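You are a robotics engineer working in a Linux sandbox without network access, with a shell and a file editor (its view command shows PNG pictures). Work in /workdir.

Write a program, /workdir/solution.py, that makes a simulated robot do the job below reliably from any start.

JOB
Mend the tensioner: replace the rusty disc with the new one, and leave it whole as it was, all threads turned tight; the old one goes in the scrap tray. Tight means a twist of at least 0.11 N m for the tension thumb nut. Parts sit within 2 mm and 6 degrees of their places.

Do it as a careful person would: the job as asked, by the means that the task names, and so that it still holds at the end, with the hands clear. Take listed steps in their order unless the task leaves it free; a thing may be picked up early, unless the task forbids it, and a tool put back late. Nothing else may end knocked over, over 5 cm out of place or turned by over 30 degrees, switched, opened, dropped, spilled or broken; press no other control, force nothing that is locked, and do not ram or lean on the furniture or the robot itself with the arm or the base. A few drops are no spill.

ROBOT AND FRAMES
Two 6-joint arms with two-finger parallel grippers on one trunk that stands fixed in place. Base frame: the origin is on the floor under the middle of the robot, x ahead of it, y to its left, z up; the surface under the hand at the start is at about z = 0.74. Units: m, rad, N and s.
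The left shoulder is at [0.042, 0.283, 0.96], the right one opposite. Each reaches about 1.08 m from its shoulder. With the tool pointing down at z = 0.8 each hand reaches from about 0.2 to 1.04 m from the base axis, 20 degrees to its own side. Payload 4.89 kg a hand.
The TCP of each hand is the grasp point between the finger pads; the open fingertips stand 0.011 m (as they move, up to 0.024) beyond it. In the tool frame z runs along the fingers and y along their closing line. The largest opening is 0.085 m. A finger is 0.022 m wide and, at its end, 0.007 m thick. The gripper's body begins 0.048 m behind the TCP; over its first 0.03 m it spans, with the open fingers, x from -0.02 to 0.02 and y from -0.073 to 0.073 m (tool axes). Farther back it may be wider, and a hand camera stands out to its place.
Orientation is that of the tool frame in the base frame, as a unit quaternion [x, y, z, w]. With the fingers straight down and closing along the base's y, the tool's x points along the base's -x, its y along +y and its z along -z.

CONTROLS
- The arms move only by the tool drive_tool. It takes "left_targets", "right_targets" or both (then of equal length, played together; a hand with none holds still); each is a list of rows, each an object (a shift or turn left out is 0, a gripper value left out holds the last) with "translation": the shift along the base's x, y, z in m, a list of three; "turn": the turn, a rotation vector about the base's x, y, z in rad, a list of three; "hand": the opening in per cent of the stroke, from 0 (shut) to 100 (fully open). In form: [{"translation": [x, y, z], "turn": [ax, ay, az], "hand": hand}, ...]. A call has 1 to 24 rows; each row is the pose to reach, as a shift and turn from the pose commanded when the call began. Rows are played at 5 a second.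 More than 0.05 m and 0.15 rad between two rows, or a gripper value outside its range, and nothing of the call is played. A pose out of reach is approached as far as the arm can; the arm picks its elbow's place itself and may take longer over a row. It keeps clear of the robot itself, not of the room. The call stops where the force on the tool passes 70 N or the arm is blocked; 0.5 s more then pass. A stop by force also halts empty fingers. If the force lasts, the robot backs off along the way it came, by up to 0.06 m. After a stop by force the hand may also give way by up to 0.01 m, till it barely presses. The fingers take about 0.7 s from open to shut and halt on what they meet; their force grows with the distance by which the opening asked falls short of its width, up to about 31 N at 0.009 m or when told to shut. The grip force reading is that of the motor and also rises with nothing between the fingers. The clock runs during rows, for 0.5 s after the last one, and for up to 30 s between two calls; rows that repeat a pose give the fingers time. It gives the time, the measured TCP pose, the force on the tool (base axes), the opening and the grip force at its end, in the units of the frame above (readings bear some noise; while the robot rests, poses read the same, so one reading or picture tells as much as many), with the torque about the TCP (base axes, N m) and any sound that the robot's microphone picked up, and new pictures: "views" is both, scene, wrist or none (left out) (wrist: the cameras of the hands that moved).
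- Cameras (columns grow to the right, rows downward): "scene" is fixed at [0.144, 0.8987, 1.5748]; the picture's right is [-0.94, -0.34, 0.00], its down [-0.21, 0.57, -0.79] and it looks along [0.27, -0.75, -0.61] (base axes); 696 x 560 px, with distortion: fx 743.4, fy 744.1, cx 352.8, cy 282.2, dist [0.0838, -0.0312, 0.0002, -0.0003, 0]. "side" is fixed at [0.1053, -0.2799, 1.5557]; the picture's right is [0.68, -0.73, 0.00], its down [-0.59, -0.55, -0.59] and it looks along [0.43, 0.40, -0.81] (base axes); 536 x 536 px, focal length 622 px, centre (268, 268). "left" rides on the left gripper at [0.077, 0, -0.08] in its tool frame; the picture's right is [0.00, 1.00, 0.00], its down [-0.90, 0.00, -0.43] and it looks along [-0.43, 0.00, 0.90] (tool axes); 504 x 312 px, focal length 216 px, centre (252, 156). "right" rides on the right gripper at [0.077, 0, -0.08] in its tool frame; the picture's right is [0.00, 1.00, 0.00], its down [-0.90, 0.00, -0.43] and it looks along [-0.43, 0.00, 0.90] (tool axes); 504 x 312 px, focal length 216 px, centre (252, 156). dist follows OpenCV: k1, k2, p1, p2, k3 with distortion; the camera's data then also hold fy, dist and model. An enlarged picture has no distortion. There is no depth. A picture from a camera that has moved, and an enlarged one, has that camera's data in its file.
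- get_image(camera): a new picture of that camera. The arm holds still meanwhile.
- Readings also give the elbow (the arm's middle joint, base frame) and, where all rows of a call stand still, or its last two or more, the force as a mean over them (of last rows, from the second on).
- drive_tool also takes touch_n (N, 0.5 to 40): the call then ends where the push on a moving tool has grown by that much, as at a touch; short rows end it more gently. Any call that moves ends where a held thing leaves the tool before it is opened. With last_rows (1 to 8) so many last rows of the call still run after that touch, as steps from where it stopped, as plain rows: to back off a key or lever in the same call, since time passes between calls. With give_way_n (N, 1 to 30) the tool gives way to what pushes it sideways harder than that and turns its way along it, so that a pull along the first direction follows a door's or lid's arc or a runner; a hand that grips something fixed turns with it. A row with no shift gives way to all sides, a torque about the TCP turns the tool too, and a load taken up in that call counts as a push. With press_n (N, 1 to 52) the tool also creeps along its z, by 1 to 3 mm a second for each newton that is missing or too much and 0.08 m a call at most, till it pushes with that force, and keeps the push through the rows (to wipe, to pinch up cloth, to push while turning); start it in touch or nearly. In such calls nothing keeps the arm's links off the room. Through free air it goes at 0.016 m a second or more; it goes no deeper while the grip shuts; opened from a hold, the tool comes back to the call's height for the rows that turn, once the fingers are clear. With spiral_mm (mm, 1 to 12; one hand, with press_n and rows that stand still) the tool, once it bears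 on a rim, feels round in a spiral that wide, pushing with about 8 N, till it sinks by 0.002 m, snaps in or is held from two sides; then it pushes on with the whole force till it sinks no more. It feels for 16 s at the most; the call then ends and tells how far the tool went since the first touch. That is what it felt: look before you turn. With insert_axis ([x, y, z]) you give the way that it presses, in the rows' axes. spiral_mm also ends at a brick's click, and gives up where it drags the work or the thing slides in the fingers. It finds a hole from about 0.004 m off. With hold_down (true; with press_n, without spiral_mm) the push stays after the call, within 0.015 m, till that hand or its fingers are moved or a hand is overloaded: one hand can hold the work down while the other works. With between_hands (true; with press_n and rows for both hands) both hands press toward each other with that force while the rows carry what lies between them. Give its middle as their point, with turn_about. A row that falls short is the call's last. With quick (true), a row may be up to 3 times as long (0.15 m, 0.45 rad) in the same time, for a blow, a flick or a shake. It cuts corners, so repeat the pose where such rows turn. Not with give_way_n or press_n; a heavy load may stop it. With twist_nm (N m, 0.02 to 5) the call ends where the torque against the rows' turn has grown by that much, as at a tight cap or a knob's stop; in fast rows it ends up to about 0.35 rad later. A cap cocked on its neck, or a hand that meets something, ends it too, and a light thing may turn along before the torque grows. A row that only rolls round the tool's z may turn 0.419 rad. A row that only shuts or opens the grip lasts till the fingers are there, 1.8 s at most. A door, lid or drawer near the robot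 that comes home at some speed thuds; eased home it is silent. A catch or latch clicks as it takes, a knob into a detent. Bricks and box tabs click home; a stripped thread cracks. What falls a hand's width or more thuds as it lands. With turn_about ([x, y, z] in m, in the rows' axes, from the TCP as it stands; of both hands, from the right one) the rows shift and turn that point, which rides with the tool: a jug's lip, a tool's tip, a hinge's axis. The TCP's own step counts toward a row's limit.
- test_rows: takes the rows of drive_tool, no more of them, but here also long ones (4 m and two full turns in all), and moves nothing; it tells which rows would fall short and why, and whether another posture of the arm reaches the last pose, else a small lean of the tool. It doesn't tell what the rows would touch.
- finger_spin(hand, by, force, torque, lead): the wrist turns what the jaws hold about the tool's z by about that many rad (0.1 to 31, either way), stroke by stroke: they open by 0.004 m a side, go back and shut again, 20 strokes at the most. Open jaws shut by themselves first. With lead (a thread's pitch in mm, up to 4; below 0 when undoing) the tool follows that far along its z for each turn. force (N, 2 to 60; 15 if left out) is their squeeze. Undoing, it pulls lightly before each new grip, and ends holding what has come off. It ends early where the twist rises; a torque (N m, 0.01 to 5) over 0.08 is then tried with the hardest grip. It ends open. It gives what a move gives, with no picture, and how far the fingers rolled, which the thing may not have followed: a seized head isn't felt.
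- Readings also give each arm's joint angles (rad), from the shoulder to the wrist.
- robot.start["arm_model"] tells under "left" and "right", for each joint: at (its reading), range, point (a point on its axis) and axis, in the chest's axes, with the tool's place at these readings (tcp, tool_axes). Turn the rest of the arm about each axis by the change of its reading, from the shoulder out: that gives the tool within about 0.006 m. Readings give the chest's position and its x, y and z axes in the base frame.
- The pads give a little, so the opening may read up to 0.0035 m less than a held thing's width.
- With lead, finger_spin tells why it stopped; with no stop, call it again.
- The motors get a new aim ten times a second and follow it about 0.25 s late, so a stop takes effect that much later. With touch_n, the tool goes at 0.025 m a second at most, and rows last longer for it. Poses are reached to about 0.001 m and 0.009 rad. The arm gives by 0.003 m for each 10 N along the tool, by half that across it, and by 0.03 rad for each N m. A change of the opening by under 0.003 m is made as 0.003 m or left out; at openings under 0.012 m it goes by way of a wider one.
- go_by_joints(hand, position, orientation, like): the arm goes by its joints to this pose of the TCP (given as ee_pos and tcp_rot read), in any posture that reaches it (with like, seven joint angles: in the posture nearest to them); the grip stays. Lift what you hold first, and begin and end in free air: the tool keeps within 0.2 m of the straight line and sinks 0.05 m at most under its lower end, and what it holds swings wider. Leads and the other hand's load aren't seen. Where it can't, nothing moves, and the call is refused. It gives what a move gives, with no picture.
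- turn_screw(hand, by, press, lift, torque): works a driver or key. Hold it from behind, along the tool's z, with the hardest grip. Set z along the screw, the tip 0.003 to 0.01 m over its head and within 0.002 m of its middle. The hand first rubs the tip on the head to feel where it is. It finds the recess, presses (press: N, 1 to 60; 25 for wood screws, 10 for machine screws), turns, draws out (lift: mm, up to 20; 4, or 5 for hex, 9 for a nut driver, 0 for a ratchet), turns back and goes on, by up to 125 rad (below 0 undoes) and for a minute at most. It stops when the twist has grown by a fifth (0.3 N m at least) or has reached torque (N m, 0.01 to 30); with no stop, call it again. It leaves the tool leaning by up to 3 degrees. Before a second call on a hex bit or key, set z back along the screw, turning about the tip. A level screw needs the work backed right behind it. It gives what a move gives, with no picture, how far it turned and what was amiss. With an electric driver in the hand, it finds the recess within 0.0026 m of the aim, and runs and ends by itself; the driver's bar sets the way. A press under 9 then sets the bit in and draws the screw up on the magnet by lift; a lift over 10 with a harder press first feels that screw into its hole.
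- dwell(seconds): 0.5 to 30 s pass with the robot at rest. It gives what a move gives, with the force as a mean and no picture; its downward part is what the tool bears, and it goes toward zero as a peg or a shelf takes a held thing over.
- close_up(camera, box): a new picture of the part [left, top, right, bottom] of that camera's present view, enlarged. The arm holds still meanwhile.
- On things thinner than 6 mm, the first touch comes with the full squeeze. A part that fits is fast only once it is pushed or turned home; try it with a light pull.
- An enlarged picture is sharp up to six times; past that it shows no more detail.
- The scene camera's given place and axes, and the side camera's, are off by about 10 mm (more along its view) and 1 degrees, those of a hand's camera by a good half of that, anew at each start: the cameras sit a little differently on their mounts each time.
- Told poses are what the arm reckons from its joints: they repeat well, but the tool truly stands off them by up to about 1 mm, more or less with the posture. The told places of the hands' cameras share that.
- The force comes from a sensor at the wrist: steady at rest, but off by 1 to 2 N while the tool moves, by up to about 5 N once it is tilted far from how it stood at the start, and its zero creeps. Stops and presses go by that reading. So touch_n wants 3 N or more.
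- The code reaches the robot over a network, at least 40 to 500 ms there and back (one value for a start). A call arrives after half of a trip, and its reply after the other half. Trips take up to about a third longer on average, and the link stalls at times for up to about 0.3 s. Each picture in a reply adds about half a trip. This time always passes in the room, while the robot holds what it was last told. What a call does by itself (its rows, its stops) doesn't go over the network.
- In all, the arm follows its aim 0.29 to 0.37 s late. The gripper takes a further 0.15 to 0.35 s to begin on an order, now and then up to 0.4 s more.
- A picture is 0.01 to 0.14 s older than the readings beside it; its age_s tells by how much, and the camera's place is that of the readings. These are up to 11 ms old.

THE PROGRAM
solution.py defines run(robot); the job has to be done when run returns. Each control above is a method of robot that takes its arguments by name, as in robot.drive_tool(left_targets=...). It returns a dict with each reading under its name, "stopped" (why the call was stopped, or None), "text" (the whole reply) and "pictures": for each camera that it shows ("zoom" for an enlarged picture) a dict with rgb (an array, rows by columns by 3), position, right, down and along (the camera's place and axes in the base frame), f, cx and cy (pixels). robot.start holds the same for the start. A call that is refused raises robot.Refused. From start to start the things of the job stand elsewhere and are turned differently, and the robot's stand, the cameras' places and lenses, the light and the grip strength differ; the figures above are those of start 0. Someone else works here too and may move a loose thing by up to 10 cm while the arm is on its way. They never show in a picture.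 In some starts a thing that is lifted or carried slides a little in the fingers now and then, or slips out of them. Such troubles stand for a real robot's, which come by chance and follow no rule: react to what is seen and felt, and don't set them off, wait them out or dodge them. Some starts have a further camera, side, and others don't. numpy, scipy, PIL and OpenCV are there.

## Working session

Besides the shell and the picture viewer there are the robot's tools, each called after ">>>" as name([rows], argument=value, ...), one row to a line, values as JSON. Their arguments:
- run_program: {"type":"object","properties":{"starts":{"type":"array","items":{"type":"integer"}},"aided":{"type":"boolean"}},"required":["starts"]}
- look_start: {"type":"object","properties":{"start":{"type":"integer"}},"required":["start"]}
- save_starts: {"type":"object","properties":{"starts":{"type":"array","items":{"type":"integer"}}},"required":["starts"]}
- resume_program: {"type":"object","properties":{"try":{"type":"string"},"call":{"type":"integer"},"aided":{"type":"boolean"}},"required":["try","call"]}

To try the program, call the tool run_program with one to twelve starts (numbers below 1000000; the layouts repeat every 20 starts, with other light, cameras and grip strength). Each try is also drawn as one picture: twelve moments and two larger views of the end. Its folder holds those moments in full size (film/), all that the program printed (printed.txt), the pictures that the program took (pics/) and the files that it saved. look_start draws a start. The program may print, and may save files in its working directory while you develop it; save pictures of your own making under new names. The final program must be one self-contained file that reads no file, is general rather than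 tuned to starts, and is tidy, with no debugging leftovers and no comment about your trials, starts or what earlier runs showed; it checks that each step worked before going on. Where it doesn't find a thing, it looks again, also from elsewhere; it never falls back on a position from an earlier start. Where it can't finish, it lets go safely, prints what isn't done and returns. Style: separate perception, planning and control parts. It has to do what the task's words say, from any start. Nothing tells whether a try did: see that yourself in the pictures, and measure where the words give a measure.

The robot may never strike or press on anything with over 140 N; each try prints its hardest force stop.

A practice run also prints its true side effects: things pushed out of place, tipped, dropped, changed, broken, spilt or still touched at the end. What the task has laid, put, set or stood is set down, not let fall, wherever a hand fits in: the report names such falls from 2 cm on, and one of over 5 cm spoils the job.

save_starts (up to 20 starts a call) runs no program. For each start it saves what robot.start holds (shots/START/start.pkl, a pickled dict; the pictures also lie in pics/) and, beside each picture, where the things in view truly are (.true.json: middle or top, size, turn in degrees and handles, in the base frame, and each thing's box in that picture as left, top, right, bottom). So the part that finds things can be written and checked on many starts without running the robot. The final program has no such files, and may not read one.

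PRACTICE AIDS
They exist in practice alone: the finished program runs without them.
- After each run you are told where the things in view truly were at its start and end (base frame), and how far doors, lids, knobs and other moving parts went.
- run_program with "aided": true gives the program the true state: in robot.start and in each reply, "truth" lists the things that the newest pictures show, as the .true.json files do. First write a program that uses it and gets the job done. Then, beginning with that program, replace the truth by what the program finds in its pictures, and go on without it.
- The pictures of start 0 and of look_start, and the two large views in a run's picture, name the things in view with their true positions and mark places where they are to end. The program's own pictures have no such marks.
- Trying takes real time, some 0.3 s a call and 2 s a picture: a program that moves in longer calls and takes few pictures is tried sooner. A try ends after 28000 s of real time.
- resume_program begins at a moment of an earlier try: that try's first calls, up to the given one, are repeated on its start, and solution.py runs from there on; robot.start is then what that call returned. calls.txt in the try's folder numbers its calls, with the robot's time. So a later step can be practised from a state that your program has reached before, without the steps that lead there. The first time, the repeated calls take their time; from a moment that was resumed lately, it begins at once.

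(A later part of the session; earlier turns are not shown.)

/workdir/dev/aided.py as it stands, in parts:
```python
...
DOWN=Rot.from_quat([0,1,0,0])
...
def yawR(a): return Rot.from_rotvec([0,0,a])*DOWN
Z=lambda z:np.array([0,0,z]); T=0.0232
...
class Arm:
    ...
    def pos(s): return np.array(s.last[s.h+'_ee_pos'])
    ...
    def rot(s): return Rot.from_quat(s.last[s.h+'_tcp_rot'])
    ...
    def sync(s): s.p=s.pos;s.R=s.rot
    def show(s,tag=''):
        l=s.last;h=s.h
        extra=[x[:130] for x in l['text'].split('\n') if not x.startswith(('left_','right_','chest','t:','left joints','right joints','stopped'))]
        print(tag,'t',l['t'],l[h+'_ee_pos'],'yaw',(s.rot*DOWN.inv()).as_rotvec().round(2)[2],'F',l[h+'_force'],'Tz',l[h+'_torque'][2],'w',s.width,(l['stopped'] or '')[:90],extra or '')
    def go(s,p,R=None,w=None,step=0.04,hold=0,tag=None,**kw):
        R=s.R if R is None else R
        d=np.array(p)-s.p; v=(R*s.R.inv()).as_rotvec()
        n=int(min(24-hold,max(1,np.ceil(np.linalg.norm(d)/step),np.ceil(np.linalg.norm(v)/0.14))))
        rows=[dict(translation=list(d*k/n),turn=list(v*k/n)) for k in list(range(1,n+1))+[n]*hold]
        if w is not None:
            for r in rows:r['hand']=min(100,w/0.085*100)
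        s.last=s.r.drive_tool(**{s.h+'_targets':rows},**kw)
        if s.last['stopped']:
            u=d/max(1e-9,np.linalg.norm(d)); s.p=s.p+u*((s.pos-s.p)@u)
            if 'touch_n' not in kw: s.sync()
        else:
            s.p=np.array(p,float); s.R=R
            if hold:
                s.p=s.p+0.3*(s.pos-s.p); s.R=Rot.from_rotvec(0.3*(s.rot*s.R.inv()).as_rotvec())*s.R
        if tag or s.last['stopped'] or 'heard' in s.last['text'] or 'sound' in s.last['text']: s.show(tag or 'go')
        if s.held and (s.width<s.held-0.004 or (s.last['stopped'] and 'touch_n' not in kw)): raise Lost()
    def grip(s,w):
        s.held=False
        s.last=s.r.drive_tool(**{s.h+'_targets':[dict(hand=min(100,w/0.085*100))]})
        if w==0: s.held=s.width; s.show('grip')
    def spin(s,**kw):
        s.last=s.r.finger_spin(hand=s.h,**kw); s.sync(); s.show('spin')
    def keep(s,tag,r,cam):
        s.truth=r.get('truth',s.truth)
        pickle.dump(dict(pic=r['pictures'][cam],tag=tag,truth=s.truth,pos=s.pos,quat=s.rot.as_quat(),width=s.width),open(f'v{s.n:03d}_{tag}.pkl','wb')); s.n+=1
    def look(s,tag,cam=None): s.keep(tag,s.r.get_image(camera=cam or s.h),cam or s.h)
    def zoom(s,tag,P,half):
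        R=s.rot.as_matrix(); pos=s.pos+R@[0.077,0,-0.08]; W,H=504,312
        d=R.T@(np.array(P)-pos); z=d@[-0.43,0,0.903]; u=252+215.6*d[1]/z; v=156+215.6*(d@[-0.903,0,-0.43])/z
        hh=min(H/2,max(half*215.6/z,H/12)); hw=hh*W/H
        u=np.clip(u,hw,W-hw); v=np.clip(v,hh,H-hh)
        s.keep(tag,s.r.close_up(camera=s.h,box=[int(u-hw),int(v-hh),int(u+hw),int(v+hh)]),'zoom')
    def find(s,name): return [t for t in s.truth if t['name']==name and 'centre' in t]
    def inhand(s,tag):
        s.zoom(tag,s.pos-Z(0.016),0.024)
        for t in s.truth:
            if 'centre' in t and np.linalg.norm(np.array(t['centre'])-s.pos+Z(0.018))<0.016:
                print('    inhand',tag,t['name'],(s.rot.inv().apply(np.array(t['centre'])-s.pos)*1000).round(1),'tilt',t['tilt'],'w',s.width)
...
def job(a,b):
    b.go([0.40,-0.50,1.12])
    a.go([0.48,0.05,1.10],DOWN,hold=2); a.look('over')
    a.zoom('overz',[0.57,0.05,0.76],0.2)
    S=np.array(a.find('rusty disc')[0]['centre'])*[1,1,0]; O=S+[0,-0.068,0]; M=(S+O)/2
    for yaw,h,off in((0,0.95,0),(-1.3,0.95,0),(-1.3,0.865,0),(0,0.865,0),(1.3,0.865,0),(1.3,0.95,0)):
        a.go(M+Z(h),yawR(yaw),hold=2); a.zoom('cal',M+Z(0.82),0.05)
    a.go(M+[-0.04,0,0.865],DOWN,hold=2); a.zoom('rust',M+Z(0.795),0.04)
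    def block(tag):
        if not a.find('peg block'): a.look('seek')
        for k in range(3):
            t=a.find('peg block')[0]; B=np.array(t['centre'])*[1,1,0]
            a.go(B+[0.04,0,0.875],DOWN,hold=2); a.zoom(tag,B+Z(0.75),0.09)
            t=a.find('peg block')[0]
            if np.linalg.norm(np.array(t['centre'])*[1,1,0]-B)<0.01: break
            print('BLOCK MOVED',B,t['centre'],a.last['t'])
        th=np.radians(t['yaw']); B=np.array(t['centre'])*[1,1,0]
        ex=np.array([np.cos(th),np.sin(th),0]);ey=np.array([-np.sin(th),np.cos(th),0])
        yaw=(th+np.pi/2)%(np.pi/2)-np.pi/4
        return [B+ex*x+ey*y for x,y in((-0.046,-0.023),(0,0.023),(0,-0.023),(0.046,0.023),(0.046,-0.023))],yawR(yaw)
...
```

View /workdir/dev/m1.png

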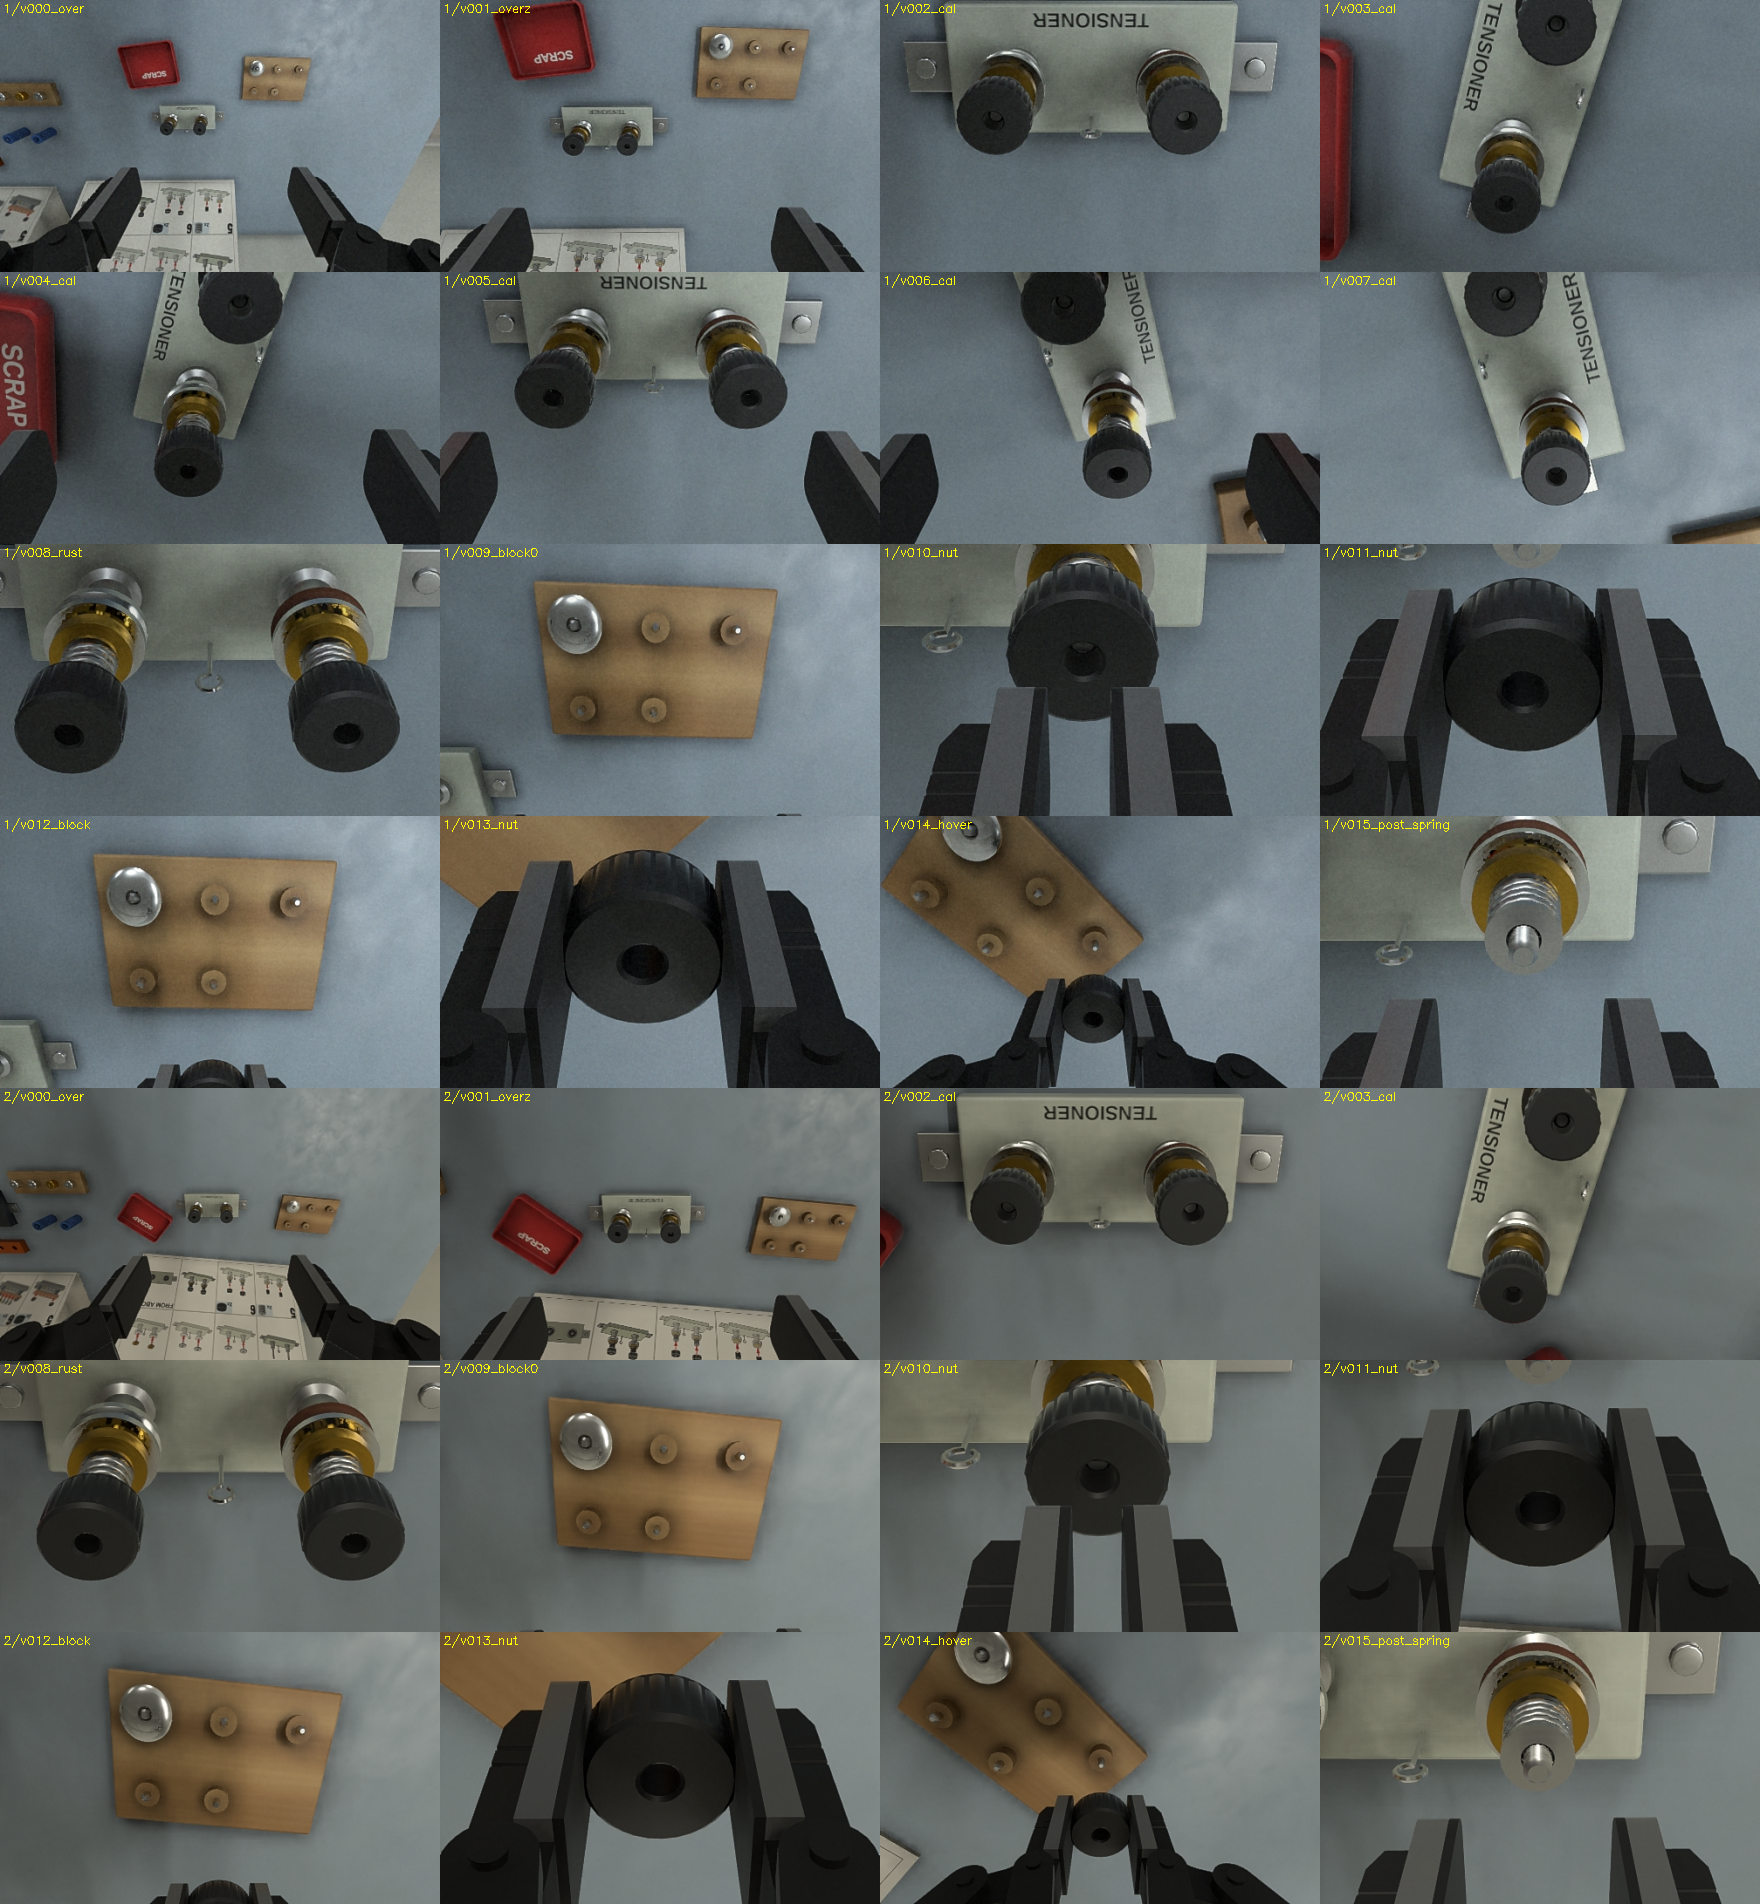

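```bash
cd /workdir; cat > solution.py <<'E'
import sys; sys.path.insert(0,'/workdir/dev')
from aided import *
def run(robot):
    t0=time.time()
    a=Arm(robot,'left'); b=Arm(robot,'right')
    b.go([0.40,-0.50,1.12])
    a.go([0.48,0.05,1.10],DOWN,hold=2); a.look('over')
    S=np.array(a.find('rusty disc')[0]['centre'])*[1,1,0]
    a.go(S+Z(0.87),w=0.036,hold=2); a.go(S+Z(0.806+T),hold=1)
    def roll(by,step=0.41,dz=0,w=None,**kw):
        n=int(np.ceil(abs(by)/step)); ax=-a.R.apply([0,0,1])
        rows=[dict(turn=list(ax*by*k/n),translation=list(ax*dz*k/n)) for k in range(1,n+1)]
        j=a.last['left_joint angles'][6]
        a.last=robot.drive_tool(left_targets=rows,**kw)
        if a.last['stopped'] or 'press_n' in kw: a.sync()
        else: a.R=Rot.from_rotvec(ax*by)*a.R; a.p=a.p+ax*dz
        return a.last['left_joint angles'][6]-j
    J=lambda:a.last['left_joint angles'][6]
    tot=0
    for k in range(9):
        roll(-2.85-J()); a.grip(0); a.held=False
        try: tot+=roll(5.7,dz=0.0009)
        except robot.Refused as e: print(e); tot+=roll(5.7); a.go(a.p+Z(0.0009))
        a.show(f'undo {tot:.1f}')
        p=a.p.copy()
        a.go(a.p+Z(0.005),step=0.001,touch_n=5,tag='pull')
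        if not a.last['stopped']: break
        a.go(p); a.grip(0.036)
    a.inhand('off'); print('real',time.time()-t0)
    a.go(a.p+Z(0.015),hold=2); roll(2.85-J()); 
    a.go(a.p-Z(0.025),step=0.003,touch_n=4,tag='touch'); a.inhand('on')
    tot=0
    for k in range(5):
        tot+=roll(-5.7,press_n=5,twist_nm=0.08); a.show(f'do {tot:.1f}')
        p=a.p.copy()
        if k==0:
            a.go(a.p+Z(0.005),step=0.001,touch_n=8,tag='pull'); a.go(p)
        a.grip(0.036); roll(2.85-J()); a.inhand('on'); a.grip(0); a.held=False
    for k in range(14):
        if J()<-1.8: a.grip(0.036); roll(2.85-J()); a.grip(0); a.held=False
        tot+=roll(-1.0,step=0.1,twist_nm=0.05); a.show(f'do {tot:.1f}')
        if a.last['stopped']: break
    for k in range(5):
        if abs(a.last['left_torque'][2])>0.2: break
        tot+=roll(-0.1,step=0.02,twist_nm=0.05); a.show(f'do {tot:.2f}')
    a.grip(0.036); a.inhand('on')
    a.spin(by=3,lead=1,force=20,torque=0.16)
    a.go(a.p+Z(0.04));a.look('end')
    print('real',time.time()-t0)
E
```

```text
(no output)
```

>>> run_program(starts=[3], aided=true)

```text
start 3: the program ran to its end; ended at 227 s after 100 calls; force stops 0; side effects: none; picture: runs/008_start3/film.png
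truly, at the start (base frame, m): disc middle [0.513, 0.164, 0.764], turned -90.0 degrees; disc middle [0.565, 0.014, 0.783], turned -90.0 degrees; release washer middle [0.565, 0.014, 0.788], turned -90.0 degrees; tension spring middle [0.565, 0.014, 0.8], turned -90.0 degrees; disc middle [0.565, -0.054, 0.778], turned -90.0 degrees; disc middle [0.565, -0.054, 0.783], turned -90.0 degrees; release washer middle [0.565, -0.054, 0.788], turned -90.0 degrees; tension spring middle [0.565, -0.054, 0.8], turned -90.0 degrees; tension thumb nut middle [0.565, 0.014, 0.816], turned -90.0 degrees; tension thumb nut middle [0.565, -0.054, 0.816], turned -90.0 degrees; rusty disc middle [0.565, 0.014, 0.778], turned -90.0 degrees; scrap tray top [0.536, -0.223, 0.744], turned -75.0 degrees; die spring middle [0.605, -0.365, 0.762], turned -90.0 degrees; die spring middle [0.605, -0.43, 0.762], turned -90.0 degrees; eyelet anvil middle [0.51, -0.335, 0.76], turned -90.0 degrees; hook anvil middle [0.51, -0.375, 0.76], turned -90.0 degrees
truly, at the end (base frame, m): disc middle [0.513, 0.164, 0.764], turned -90.0 degrees; disc middle [0.565, 0.014, 0.783], turned -90.0 degrees; release washer middle [0.565, 0.014, 0.788], turned -90.0 degrees; tension spring middle [0.565, 0.014, 0.8], turned -90.0 degrees; disc middle [0.565, -0.054, 0.778], turned -90.0 degrees; disc middle [0.565, -0.054, 0.783], turned -90.0 degrees; release washer middle [0.565, -0.054, 0.788], turned -90.0 degrees; tension spring middle [0.565, -0.054, 0.8], turned -90.0 degrees; tension thumb nut middle [0.565, 0.014, 0.816], turned 15.0 degrees; tension thumb nut middle [0.565, -0.054, 0.816], turned -90.0 degrees; rusty disc middle [0.565, 0.014, 0.778], turned -90.0 degrees; scrap tray top [0.536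, -0.223, 0.744], turned -75.0 degrees; peg block middle [0.537, 0.209, 0.755], turned -90.0 degrees; leaflet middle [0.798, -0.076, 0.873], turned -100.0 degrees; scrap tray middle [0.536, -0.223, 0.751], turned -75.0 degrees; eyelet anvil middle [0.51, -0.335, 0.76], turned -90.0 degrees
 [ 0.3 -0.1  4. ] tilt 0 w 0.0359
grip t 164.3 [0.5648, 0.0142, 0.8211] yaw 2.38 F [-0.2, 0.0, 0.2] Tz 0.04 w 0.0252  
do -29.5 t 167.1 [0.5651, 0.0143, 0.8209] yaw 1.38 F [-0.4, -0.2, 0.0] Tz 0.02 w 0.0252  
do -30.5 t 169.9 [0.5653, 0.0139, 0.8208] yaw 0.39 F [-0.3, -0.9, -0.5] Tz 0.03 w 0.0252  
do -31.5 t 172.8 [0.5652, 0.0136, 0.8206] yaw -0.61 F [-0.1, 0.3, -0.5] Tz 0.02 w 0.0252  
do -32.5 t 175.6 [0.565, 0.0135, 0.8204] yaw -1.61 F [-0.2, -0.1, 0.1] Tz 0.02 w 0.0252  
do -33.5 t 179.4 [0.5648, 0.0137, 0.8204] yaw -2.61 F [-0.3, -0.1, -0.5] Tz -0.02 w 0.0252  
grip t 186.8 [0.5649, 0.014, 0.8209] yaw 2.38 F [0.1, -0.1, -0.2] Tz 0.0 w 0.0252  
do -34.5 t 190.0 [0.5651, 0.0141, 0.8208] yaw 1.38 F [0.8, -0.5, 0.0] Tz -0.01 w 0.0248  
do -35.5 t 194.4 [0.5653, 0.014, 0.8206] yaw 0.38 F [-2.1, 0.8, 2.2] Tz 0.02 w 0.0248  
do -36.5 t 198.7 [0.5653, 0.0138, 0.8205] yaw -0.62 F [-0.4, 0.2, -0.1] Tz 0.03 w 0.0248  
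do -37.5 t 202.8 [0.5651, 0.0137, 0.8203] yaw -1.62 F [0.9, -0.3, -4.7] Tz 0.02 w 0.0248  
do -37.7 t 204.4 [0.5651, 0.0137, 0.8203] yaw -1.84 F [-1.5, 0.4, -0.3] Tz -0.05 w 0.0248 stopped in row 3 (left hand): the torque grew by the amount asked; the commanded pose is n 
do -37.73 t 205.4 [0.5651, 0.0137, 0.8203] yaw -1.85 F [-2.2, -0.2, 1.5] Tz -0.03 w 0.0248 stopped in row 3 (left hand): the torque grew by the amount asked; the commanded pose is n 
do -37.74 t 206.5 [0.5651, 0.0137, 0.8203] yaw -1.86 F [-0.1, 0.3, 0.0] Tz -0.07 w 0.0248 stopped in row 3 (left hand): the torque grew by the amount asked; the commanded pose is n 
do -37.74 t 207.6 [0.5651, 0.0137, 0.8203] yaw -1.87 F [-0.4, 0.7, 0.6] Tz -0.06 w 0.0248 stopped in row 3 (left hand): the torque grew by the amount asked; the commanded pose is n 
do -37.75 t 208.7 [0.5651, 0.0137, 0.8202] yaw -1.87 F [1.3, -0.5, 0.2] Tz -0.06 w 0.0248 stopped in row 3 (left hand): the torque grew by the amount asked; the commanded pose is n 
do -37.76 t 209.8 [0.5651, 0.0137, 0.8203] yaw -1.88 F [1.6, -0.2, 0.2] Tz -0.06 w 0.0248 stopped in row 3 (left hand): the torque grew by the amount asked; the commanded pose is n 
    inhand on release washer [ 0.2 -0.1 31.1] tilt 0 w 0.0367
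    inhand on tension spring [ 0.2 -0.1 19.1] tilt 0 w 0.0367
    inhand on tension thumb nut [ 0.2 -0.2  3.1] tilt 0 w 0.0367
spin t 225.5 [0.565, 0.0139, 0.8191] yaw -2.2 F [-0.7, -0.1, -0.1] Tz 0.02 w 0.0376 the twist at the wrist rose to the torque asked for ['fingers rolled: 0.122', 'strokes: 2']
real 367.77701568603516
```

```bash
cd /workdir; cut -c1-250 runs/008*/printed.txt | sed 's/(left hand): the force on the tool changed.*//' | grep -v ^grip
```

```text
undo 5.7 t 16.7 [0.565, 0.0136, 0.8302] yaw 2.38 F [-0.2, 0.5, 0.6] Tz 0.0 w 0.0256  
pull t 18.3 [0.565, 0.0137, 0.8302] yaw 2.38 F [-1.0, -1.1, -1.5] Tz -0.02 w 0.0252 stopped in row 5 
undo 11.4 t 29.5 [0.5651, 0.0141, 0.8313] yaw 2.38 F [-0.7, 0.3, 0.2] Tz -0.01 w 0.0252  
pull t 31.1 [0.5651, 0.0141, 0.8313] yaw 2.38 F [-0.6, 0.9, -1.7] Tz -0.01 w 0.0252 stopped in row 5 
undo 17.1 t 42.2 [0.5648, 0.0143, 0.832] yaw 2.38 F [-1.0, -0.3, 0.1] Tz 0.02 w 0.0248  
pull t 43.8 [0.5648, 0.0143, 0.832] yaw 2.38 F [-0.8, 0.2, -1.8] Tz 0.03 w 0.0248 stopped in row 5 
undo 22.8 t 55.0 [0.565, 0.014, 0.8329] yaw 2.39 F [-0.5, -0.2, 0.0] Tz -0.02 w 0.0248  
pull t 56.6 [0.565, 0.014, 0.8329] yaw 2.39 F [-0.6, 0.5, -1.7] Tz -0.01 w 0.0248 stopped in row 5 
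undo 28.5 t 67.9 [0.565, 0.0139, 0.8337] yaw 2.38 F [-0.3, -0.4, -0.2] Tz -0.01 w 0.0248  
pull t 69.5 [0.565, 0.0139, 0.8337] yaw 2.38 F [-1.0, 0.1, -0.8] Tz 0.01 w 0.0248 stopped in row 5 
undo 34.2 t 80.8 [0.5651, 0.014, 0.835] yaw 2.38 F [-0.8, 0.3, 0.1] Tz -0.02 w 0.0252  
pull t 82.5 [0.5651, 0.0141, 0.835] yaw 2.38 F [-1.4, 0.7, -0.9] Tz 0.01 w 0.0252 stopped in row 5 
undo 39.9 t 93.7 [0.5653, 0.014, 0.8353] yaw 2.38 F [-0.5, -0.1, -0.2] Tz -0.02 w 0.0252  
pull t 95.7 [0.5651, 0.014, 0.8406] yaw 2.38 F [-0.1, -0.2, -0.5] Tz -0.01 w 0.0252  
    inhand off tension thumb nut [-0.1  0.1 13.6] tilt 0 w 0.0252
real 141.29411268234253
touch t 100.9 [0.565, 0.014, 0.8354] yaw 2.38 F [-0.9, 0.0, 0.9] Tz 0.0 w 0.0252 stopped in row 9 
    inhand on tension thumb nut [-0.   0.  13.4] tilt 0 w 0.0252
do -5.7 t 107.2 [0.565, 0.014, 0.8345] yaw 2.97 F [-1.4, 0.5, 4.4] Tz 0.04 w 0.0252  
pull t 109.4 [0.565, 0.0141, 0.8345] yaw 2.97 F [-0.5, 0.7, -1.6] Tz 0.0 w 0.0252 stopped in row 6 
    inhand on tension thumb nut [-0.1  0.1 13.6] tilt 0 w 0.0359
do -11.4 t 121.5 [0.565, 0.0138, 0.8337] yaw 2.96 F [-1.8, 1.4, 6.3] Tz 0.01 w 0.0248  
    inhand on tension spring [ 0.2  0.2 30.8] tilt 0 w 0.0357
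    inhand on tension thumb nut [ 0.3  0.2 10.8] tilt 0 w 0.0357
do -17.1 t 133.2 [0.5645, 0.0139, 0.8298] yaw 2.97 F [-1.9, 1.0, 4.4] Tz -0.01 w 0.0248  
    inhand on tension spring [-0.2  0.1 27.6] tilt 0 w 0.0357
    inhand on tension thumb nut [-0.1  0.1  8.6] tilt 0 w 0.0357
do -22.8 t 145.7 [0.5652, 0.0141, 0.8268] yaw 2.96 F [-1.4, 0.2, 6.6] Tz 0.02 w 0.0248  
    inhand on tension spring [ 0.1 -0.2 24.1] tilt 0 w 0.0357
    inhand on tension thumb nut [ 0.1 -0.3  6.1] tilt 0 w 0.0357
do -28.5 t 157.1 [0.5649, 0.014, 0.8232] yaw 2.97 F [-1.2, 2.0, 5.1] Tz 0.02 w 0.0252  
    inhand on release washer [ 0.2 -0.  33. ] tilt 0 w 0.0359
    inhand on tension spring [ 0.3 -0.1 21. ] tilt 0 w 0.0359
    inhand on tension thumb nut [ 0.3 -0.1  4. ] tilt 0 w 0.0359
do -29.5 t 167.1 [0.5651, 0.0143, 0.8209] yaw 1.38 F [-0.4, -0.2, 0.0] Tz 0.02 w 0.0252  
do -30.5 t 169.9 [0.5653, 0.0139, 0.8208] yaw 0.39 F [-0.3, -0.9, -0.5] Tz 0.03 w 0.0252  
do -31.5 t 172.8 [0.5652, 0.0136, 0.8206] yaw -0.61 F [-0.1, 0.3, -0.5] Tz 0.02 w 0.0252  
do -32.5 t 175.6 [0.565, 0.0135, 0.8204] yaw -1.61 F [-0.2, -0.1, 0.1] Tz 0.02 w 0.0252  
do -33.5 t 179.4 [0.5648, 0.0137, 0.8204] yaw -2.61 F [-0.3, -0.1, -0.5] Tz -0.02 w 0.0252  
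do -34.5 t 190.0 [0.5651, 0.0141, 0.8208] yaw 1.38 F [0.8, -0.5, 0.0] Tz -0.01 w 0.0248  
do -35.5 t 194.4 [0.5653, 0.014, 0.8206] yaw 0.38 F [-2.1, 0.8, 2.2] Tz 0.02 w 0.0248  
do -36.5 t 198.7 [0.5653, 0.0138, 0.8205] yaw -0.62 F [-0.4, 0.2, -0.1] Tz 0.03 w 0.0248  
do -37.5 t 202.8 [0.5651, 0.0137, 0.8203] yaw -1.62 F [0.9, -0.3, -4.7] Tz 0.02 w 0.0248  
do -37.7 t 204.4 [0.5651, 0.0137, 0.8203] yaw -1.84 F [-1.5, 0.4, -0.3] Tz -0.05 w 0.0248 stopped in row 3 (left hand): the torque grew by the amount asked; the commanded pose is n 
do -37.73 t 205.4 [0.5651, 0.0137, 0.8203] yaw -1.85 F [-2.2, -0.2, 1.5] Tz -0.03 w 0.0248 stopped in row 3 (left hand): the torque grew by the amount asked; the commanded pose is n 
do -37.74 t 206.5 [0.5651, 0.0137, 0.8203] yaw -1.86 F [-0.1, 0.3, 0.0] Tz -0.07 w 0.0248 stopped in row 3 (left hand): the torque grew by the amount asked; the commanded pose is n 
do -37.74 t 207.6 [0.5651, 0.0137, 0.8203] yaw -1.87 F [-0.4, 0.7, 0.6] Tz -0.06 w 0.0248 stopped in row 3 (left hand): the torque grew by the amount asked; the commanded pose is n 
do -37.75 t 208.7 [0.5651, 0.0137, 0.8202] yaw -1.87 F [1.3, -0.5, 0.2] Tz -0.06 w 0.0248 stopped in row 3 (left hand): the torque grew by the amount asked; the commanded pose is n 
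do -37.76 t 209.8 [0.5651, 0.0137, 0.8203] yaw -1.88 F [1.6, -0.2, 0.2] Tz -0.06 w 0.0248 stopped in row 3 (left hand): the torque grew by the amount asked; the commanded pose is n 
    inhand on release washer [ 0.2 -0.1 31.1] tilt 0 w 0.0367
    inhand on tension spring [ 0.2 -0.1 19.1] tilt 0 w 0.0367
    inhand on tension thumb nut [ 0.2 -0.2  3.1] tilt 0 w 0.0367
spin t 225.5 [0.565, 0.0139, 0.8191] yaw -2.2 F [-0.7, -0.1, -0.1] Tz 0.02 w 0.0376 the twist at the wrist rose to the torque asked for ['fingers rolled: 0.122', 'strokes: 2']
real 367.77701568603516
```

```bash
cd /workdir; cat > solution.py <<'E'
import sys; sys.path.insert(0,'/workdir/dev')
from aided import *
def run(robot):
    t0=time.time()
    a=Arm(robot,'left'); b=Arm(robot,'right')
    b.go([0.40,-0.50,1.12])
    a.go([0.48,0.05,1.10],DOWN,hold=2); a.look('over')
    S=np.array(a.find('rusty disc')[0]['centre'])*[1,1,0]
    def roll(by,step=0.41,dz=0,w=None,**kw):
        n=int(np.ceil(abs(by)/step)); ax=-a.R.apply([0,0,1])
        rows=[dict(turn=list(ax*by*k/n),translation=list(ax*dz*k/n)) for k in list(range(1,n+1))+[n,n]]
        j=a.last['left_joint angles'][6]
        a.last=robot.drive_tool(left_targets=rows,**kw)
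        if a.last['stopped'] or 'press_n' in kw: a.sync()
        else: a.R=Rot.from_rotvec(ax*by)*a.R; a.p=a.p+ax*dz
        return a.last['left_joint angles'][6]-j
    def series(by,n,tag):
        out=[];tot=0
        for k in range(n):
            tot+=roll(by); out.append((round(tot,3),a.last['left_torque'][2]))
            if 'crack' in a.last['text']: print(a.last['text']); break
        print(tag,out); a.inhand(tag); print([t['yaw'] for t in a.find('tension thumb nut')])
    a.go(S+Z(0.87),w=0.036,hold=2); a.go(S+Z(0.806+T),hold=1); a.grip(0); a.held=False
    series(0.012,10,'undo initial'); roll(0.3)
    a.spin(by=3,lead=1,force=20,torque=0.2); a.grip(0); a.held=False; a.inhand('x');print([t['yaw'] for t in a.find('tension thumb nut')])
    series(0.012,10,'undo mine'); roll(0.3)
    roll(-1,step=0.1,twist_nm=0.06)
    series(-0.025,16,'over')
    roll(-1.5); a.show('fast'); a.inhand('x');print([t['yaw'] for t in a.find('tension thumb nut')])
    a.grip(0.036); a.go(a.p+Z(0.04));a.look('end')
    print('real',time.time()-t0)
E
```

```text
(no output)
```

>>> run_program(starts=[4], aided=true)

```text
start 4: the program ran to its end; ended at 85 s after 56 calls; force stops 0; side effects: none; picture: runs/009_start4/film.png
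truly, at the start (base frame, m): disc middle [0.474, 0.185, 0.764], turned -73.0 degrees; disc middle [0.565, 0.064, 0.783], turned -90.0 degrees; release washer middle [0.565, 0.064, 0.788], turned -90.0 degrees; tension spring middle [0.565, 0.064, 0.8], turned -90.0 degrees; disc middle [0.565, -0.004, 0.778], turned -90.0 degrees; disc middle [0.565, -0.004, 0.783], turned -90.0 degrees; release washer middle [0.565, -0.004, 0.788], turned -90.0 degrees; tension spring middle [0.565, -0.004, 0.8], turned -90.0 degrees; tension thumb nut middle [0.565, 0.064, 0.816], turned -90.0 degrees; tension thumb nut middle [0.565, -0.004, 0.816], turned -90.0 degrees; rusty disc middle [0.565, 0.064, 0.778], turned -90.0 degrees; scrap tray top [0.448, -0.032, 0.744], turned -77.0 degrees; die spring middle [0.605, -0.315, 0.762], turned -90.0 degrees; eyelet anvil middle [0.51, -0.285, 0.76], turned -90.0 degrees; die spring middle [0.605, -0.38, 0.762], turned -90.0 degrees; hook anvil middle [0.51, -0.325, 0.76], turned -90.0 degrees
truly, at the end (base frame, m): disc middle [0.474, 0.185, 0.764], turned -73.0 degrees; disc middle [0.565, 0.064, 0.783], turned -90.0 degrees; release washer middle [0.565, 0.064, 0.788], turned -90.0 degrees; tension spring middle [0.565, 0.064, 0.8], turned -90.0 degrees; disc middle [0.565, -0.004, 0.778], turned -90.0 degrees; disc middle [0.565, -0.004, 0.783], turned -90.0 degrees; release washer middle [0.565, -0.004, 0.788], turned -90.0 degrees; tension spring middle [0.565, -0.004, 0.8], turned -90.0 degrees; tension thumb nut middle [0.565, 0.064, 0.816], turned -129.0 degrees; tension thumb nut middle [0.565, -0.004, 0.816], turned -90.0 degrees; rusty disc middle [0.565, 0.064, 0.778], turned -90.0 degrees; scrap tray top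 [0.448, -0.032, 0.744], turned -77.0 degrees; scrap tray middle [0.448, -0.032, 0.751], turned -77.0 degrees; leaflet middle [0.758, 0.123, 0.873], turned -90.0 degrees; peg block middle [0.484, 0.235, 0.755], turned -73.0 degrees; eyelet anvil middle [0.51, -0.285, 0.76], turned -90.0 degrees
grip t 10.7 [0.5648, 0.0637, 0.8289] yaw -0.0 F [0.7, 0.4, -0.1] Tz 0.01 w 0.026  
undo initial [(0.012, -0.07), (0.021, -0.02), (0.037, -0.05), (0.046, -0.03), (0.058, -0.05), (0.072, -0.03), (0.08, -0.03), (0.096, -0.03), (0.105, -0.02), (0.122, -0.02)]
    inhand undo initial tension spring [-0.3  0.2 28.9] tilt 0 w 0.026
    inhand undo initial tension thumb nut [-0.3  0.2 12.9] tilt 0 w 0.026
[-83.0, -90.0]
spin t 41.4 [0.5653, 0.0636, 0.8287] yaw 0.06 F [0.0, 0.2, 0.0] Tz 0.0 w 0.0388 the twist at the wrist rose to the torque asked for ['fingers rolled: 0.82', 'strokes: 2']
grip t 42.8 [0.5653, 0.0636, 0.8288] yaw 0.06 F [0.9, 0.8, 0.1] Tz 0.02 w 0.0248  
    inhand x tension spring [ 0.3  0.4 28.8] tilt 0 w 0.0248
    inhand x tension thumb nut [ 0.3  0.4 12.8] tilt 0 w 0.0248
[-106.0, -90.0]
undo mine [(0.009, -0.04), (0.024, -0.14), (0.033, -0.06), (0.051, -0.07), (0.058, -0.08), (0.073, -0.08), (0.08, -0.05), (0.098, -0.07), (0.105, -0.06), (0.122, -0.05)]
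    inhand undo mine tension spring [ 0.4  0.4 28.7] tilt 0 w 0.0248
    inhand undo mine tension thumb nut [ 0.3  0.4 12.7] tilt 0 w 0.0248
[-100.0, -90.0]
over [(-0.019, 0.04), (-0.043, 0.02), (-0.07, 0.05), (-0.094, 0.03), (-0.115, 0.06), (-0.139, 0.02), (-0.166, 0.05), (-0.192, 0.06), (-0.216, 0.05), (-0.241, 0.04), (-0.267, 0.1), (-0.291, 0.03), (-0.317, 0.05), (-0.342, 0.05), (-0.361, 0.12), (-0.386, 0.15)]
    inhand over tension spring [ 0.3  0.3 28.7] tilt 0 w 0.0248
    inhand over tension thumb nut [ 0.2  0.4 12.7] tilt 0 w 0.0248
[-105.0, -90.0]
fast t 82.2 [0.565, 0.0634, 0.8285] yaw -1.43 F [-1.4, 0.9, 1.6] Tz 0.08 w 0.0256  
    inhand x tension spring [ 0.6  0.  28.5] tilt 0 w 0.0256
    inhand x tension thumb nut [ 0.6  0.1 12.5] tilt 0 w 0.0256
[-129.0, -90.0]
real 186.17375874519348
```

```bash
cd /workdir; cut -c1-450 runs/009*/printed.txt | grep -v inhand
```

```text
grip t 10.7 [0.5648, 0.0637, 0.8289] yaw -0.0 F [0.7, 0.4, -0.1] Tz 0.01 w 0.026  
undo initial [(0.012, -0.07), (0.021, -0.02), (0.037, -0.05), (0.046, -0.03), (0.058, -0.05), (0.072, -0.03), (0.08, -0.03), (0.096, -0.03), (0.105, -0.02), (0.122, -0.02)]
[-83.0, -90.0]
spin t 41.4 [0.5653, 0.0636, 0.8287] yaw 0.06 F [0.0, 0.2, 0.0] Tz 0.0 w 0.0388 the twist at the wrist rose to the torque asked for ['fingers rolled: 0.82', 'strokes: 2']
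grip t 42.8 [0.5653, 0.0636, 0.8288] yaw 0.06 F [0.9, 0.8, 0.1] Tz 0.02 w 0.0248  
[-106.0, -90.0]
undo mine [(0.009, -0.04), (0.024, -0.14), (0.033, -0.06), (0.051, -0.07), (0.058, -0.08), (0.073, -0.08), (0.08, -0.05), (0.098, -0.07), (0.105, -0.06), (0.122, -0.05)]
[-100.0, -90.0]
over [(-0.019, 0.04), (-0.043, 0.02), (-0.07, 0.05), (-0.094, 0.03), (-0.115, 0.06), (-0.139, 0.02), (-0.166, 0.05), (-0.192, 0.06), (-0.216, 0.05), (-0.241, 0.04), (-0.267, 0.1), (-0.291, 0.03), (-0.317, 0.05), (-0.342, 0.05), (-0.361, 0.12), (-0.386, 0.15)]
[-105.0, -90.0]
fast t 82.2 [0.565, 0.0634, 0.8285] yaw -1.43 F [-1.4, 0.9, 1.6] Tz 0.08 w 0.0256  
[-129.0, -90.0]
real 186.17375874519348
```

```bash
cd /workdir; python3 - <<'E'
s=open('dev/aided.py').read()
old=s[s.index("    def zoom(s,tag,P,half):"):s.index("    def find(")]
new='''    def zoom(s,tag,P,half):
        R=s.rot.as_matrix(); pos=s.pos+R@[0.077,0,-0.08]; W,H=504,312
        d=(np.atleast_2d(P)-pos)@R; z=d@[-0.43,0,0.903]; u=252+215.6*d[:,1]/z; v=156+215.6*(d@[-0.903,0,-0.43])/z; m=half*215.6/z
        u0,u1,v0,v1=(u-m).min(),(u+m).max(),(v-m).min(),(v+m).max(); u=(u0+u1)/2;v=(v0+v1)/2
        hh=min(H/2,max((v1-v0)/2,(u1-u0)/2*H/W,H/12)); hw=hh*W/H
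        u=np.clip(u,hw,W-hw); v=np.clip(v,hh,H-hh)
        s.keep(tag,s.r.close_up(camera=s.h,box=[int(u-hw),int(v-hh),int(u+hw),int(v+hh)]),'zoom')
'''
s=s.replace(old,new)
s=s.replace("if s.held and (s.width<s.held-0.004 or (s.last['stopped'] and 'touch_n' not in kw))","if s.held and (s.width<s.held-0.004 or (s.last['stopped'] and not kw))")
open('dev/aided.py','w').write(s)
E
cat > solution.py <<'E'
import sys; sys.path.insert(0,'/workdir/dev')
import aided
from aided import *
def job(a,b):
    b.go([0.40,-0.50,1.12])
    a.go([0.48,0.05,1.10],DOWN,hold=2); a.look('over')
    a.zoom('overz',[0.57,0.05,0.76],0.2)
    S=np.array(a.find('rusty disc')[0]['centre'])*[1,1,0]; O=S+[0,-0.068,0]; M=(S+O)/2
    for yaw,h in((0,0.96),(-1.3,0.96),(-1.3,0.865),(1.3,0.865),(1.3,0.96)):
        a.go(M+Z(h),yawR(yaw),hold=2); a.zoom('cal',[S+Z(0.817),O+Z(0.817)],0.026)
    a.go(M+[-0.04,0,0.865],DOWN,hold=2); a.zoom('rust',[S+Z(0.817),O+Z(0.817),S+Z(0.785)],0.024)
    def block(tag):
        if not a.find('peg block'): a.look('seek')
        if not a.find('peg block'): a.look('seek','scene')
        for k in range(3):
            t=a.find('peg block')[0]; B=np.array(t['centre'])*[1,1,0]
            a.go(B+[0.04,0,0.875],DOWN,hold=2); a.zoom(tag,B+Z(0.75),0.09)
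            if not a.find('peg block'): a.look('seek')
            if not a.find('peg block'): a.look('seek','scene')
            t=a.find('peg block')[0]
            if np.linalg.norm(np.array(t['centre'])*[1,1,0]-B)<0.01: break
            print('BLOCK MOVED',B,t['centre'],a.last['t'])
        th=np.radians(t['yaw']); B=np.array(t['centre'])*[1,1,0]
        ex=np.array([np.cos(th),np.sin(th),0]);ey=np.array([-np.sin(th),np.cos(th),0])
        yaw=(th+np.pi/2)%(np.pi/2)-np.pi/4
        return [B+ex*x+ey*y for x,y in((-0.046,-0.023),(0,0.023),(0,-0.023),(0.046,0.023),(0.046,-0.023))],yawR(yaw)
    i=4;tip=-0.005
    for j in (1,2,0):
        pegs,RP=block('block')
        a.go(pegs[i]+Z(0.84),RP,w=0.039,hold=2); a.zoom('hover',pegs[i]+Z(0.76),0.09)
        D=[t for t in a.find('disc') if t['centre'][2]<0.77]
        if not D or np.linalg.norm((np.array(D[0]['centre'])-pegs[i])[:2])>0.004: print('MOVED AT HOVER',D,pegs[i]); pegs,RP=block('block'); a.go(pegs[i]+Z(0.84),RP,w=0.039,hold=2)
        a.go(pegs[i]+Z(0.762+tip+T),hold=1); a.grip(0); a.go(pegs[i]+Z(0.87),hold=1); a.inhand('new')
        a.go(S+Z(0.87),DOWN,hold=1); a.inhand('new')
        a.go(pegs[j]+Z(0.84),RP,hold=1); a.inhand('new')
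        a.go(pegs[j]+Z(0.774+tip+T),hold=1)
        a.go(pegs[j]+Z(0.756+tip+T),step=0.003,touch_n=3); print('   bottom',round(a.pos[2]-tip-T,4))
        a.grip(0.039); a.go(pegs[j]+Z(0.87)); i=j
aided.job=job
E
```

```text
(no output)
```

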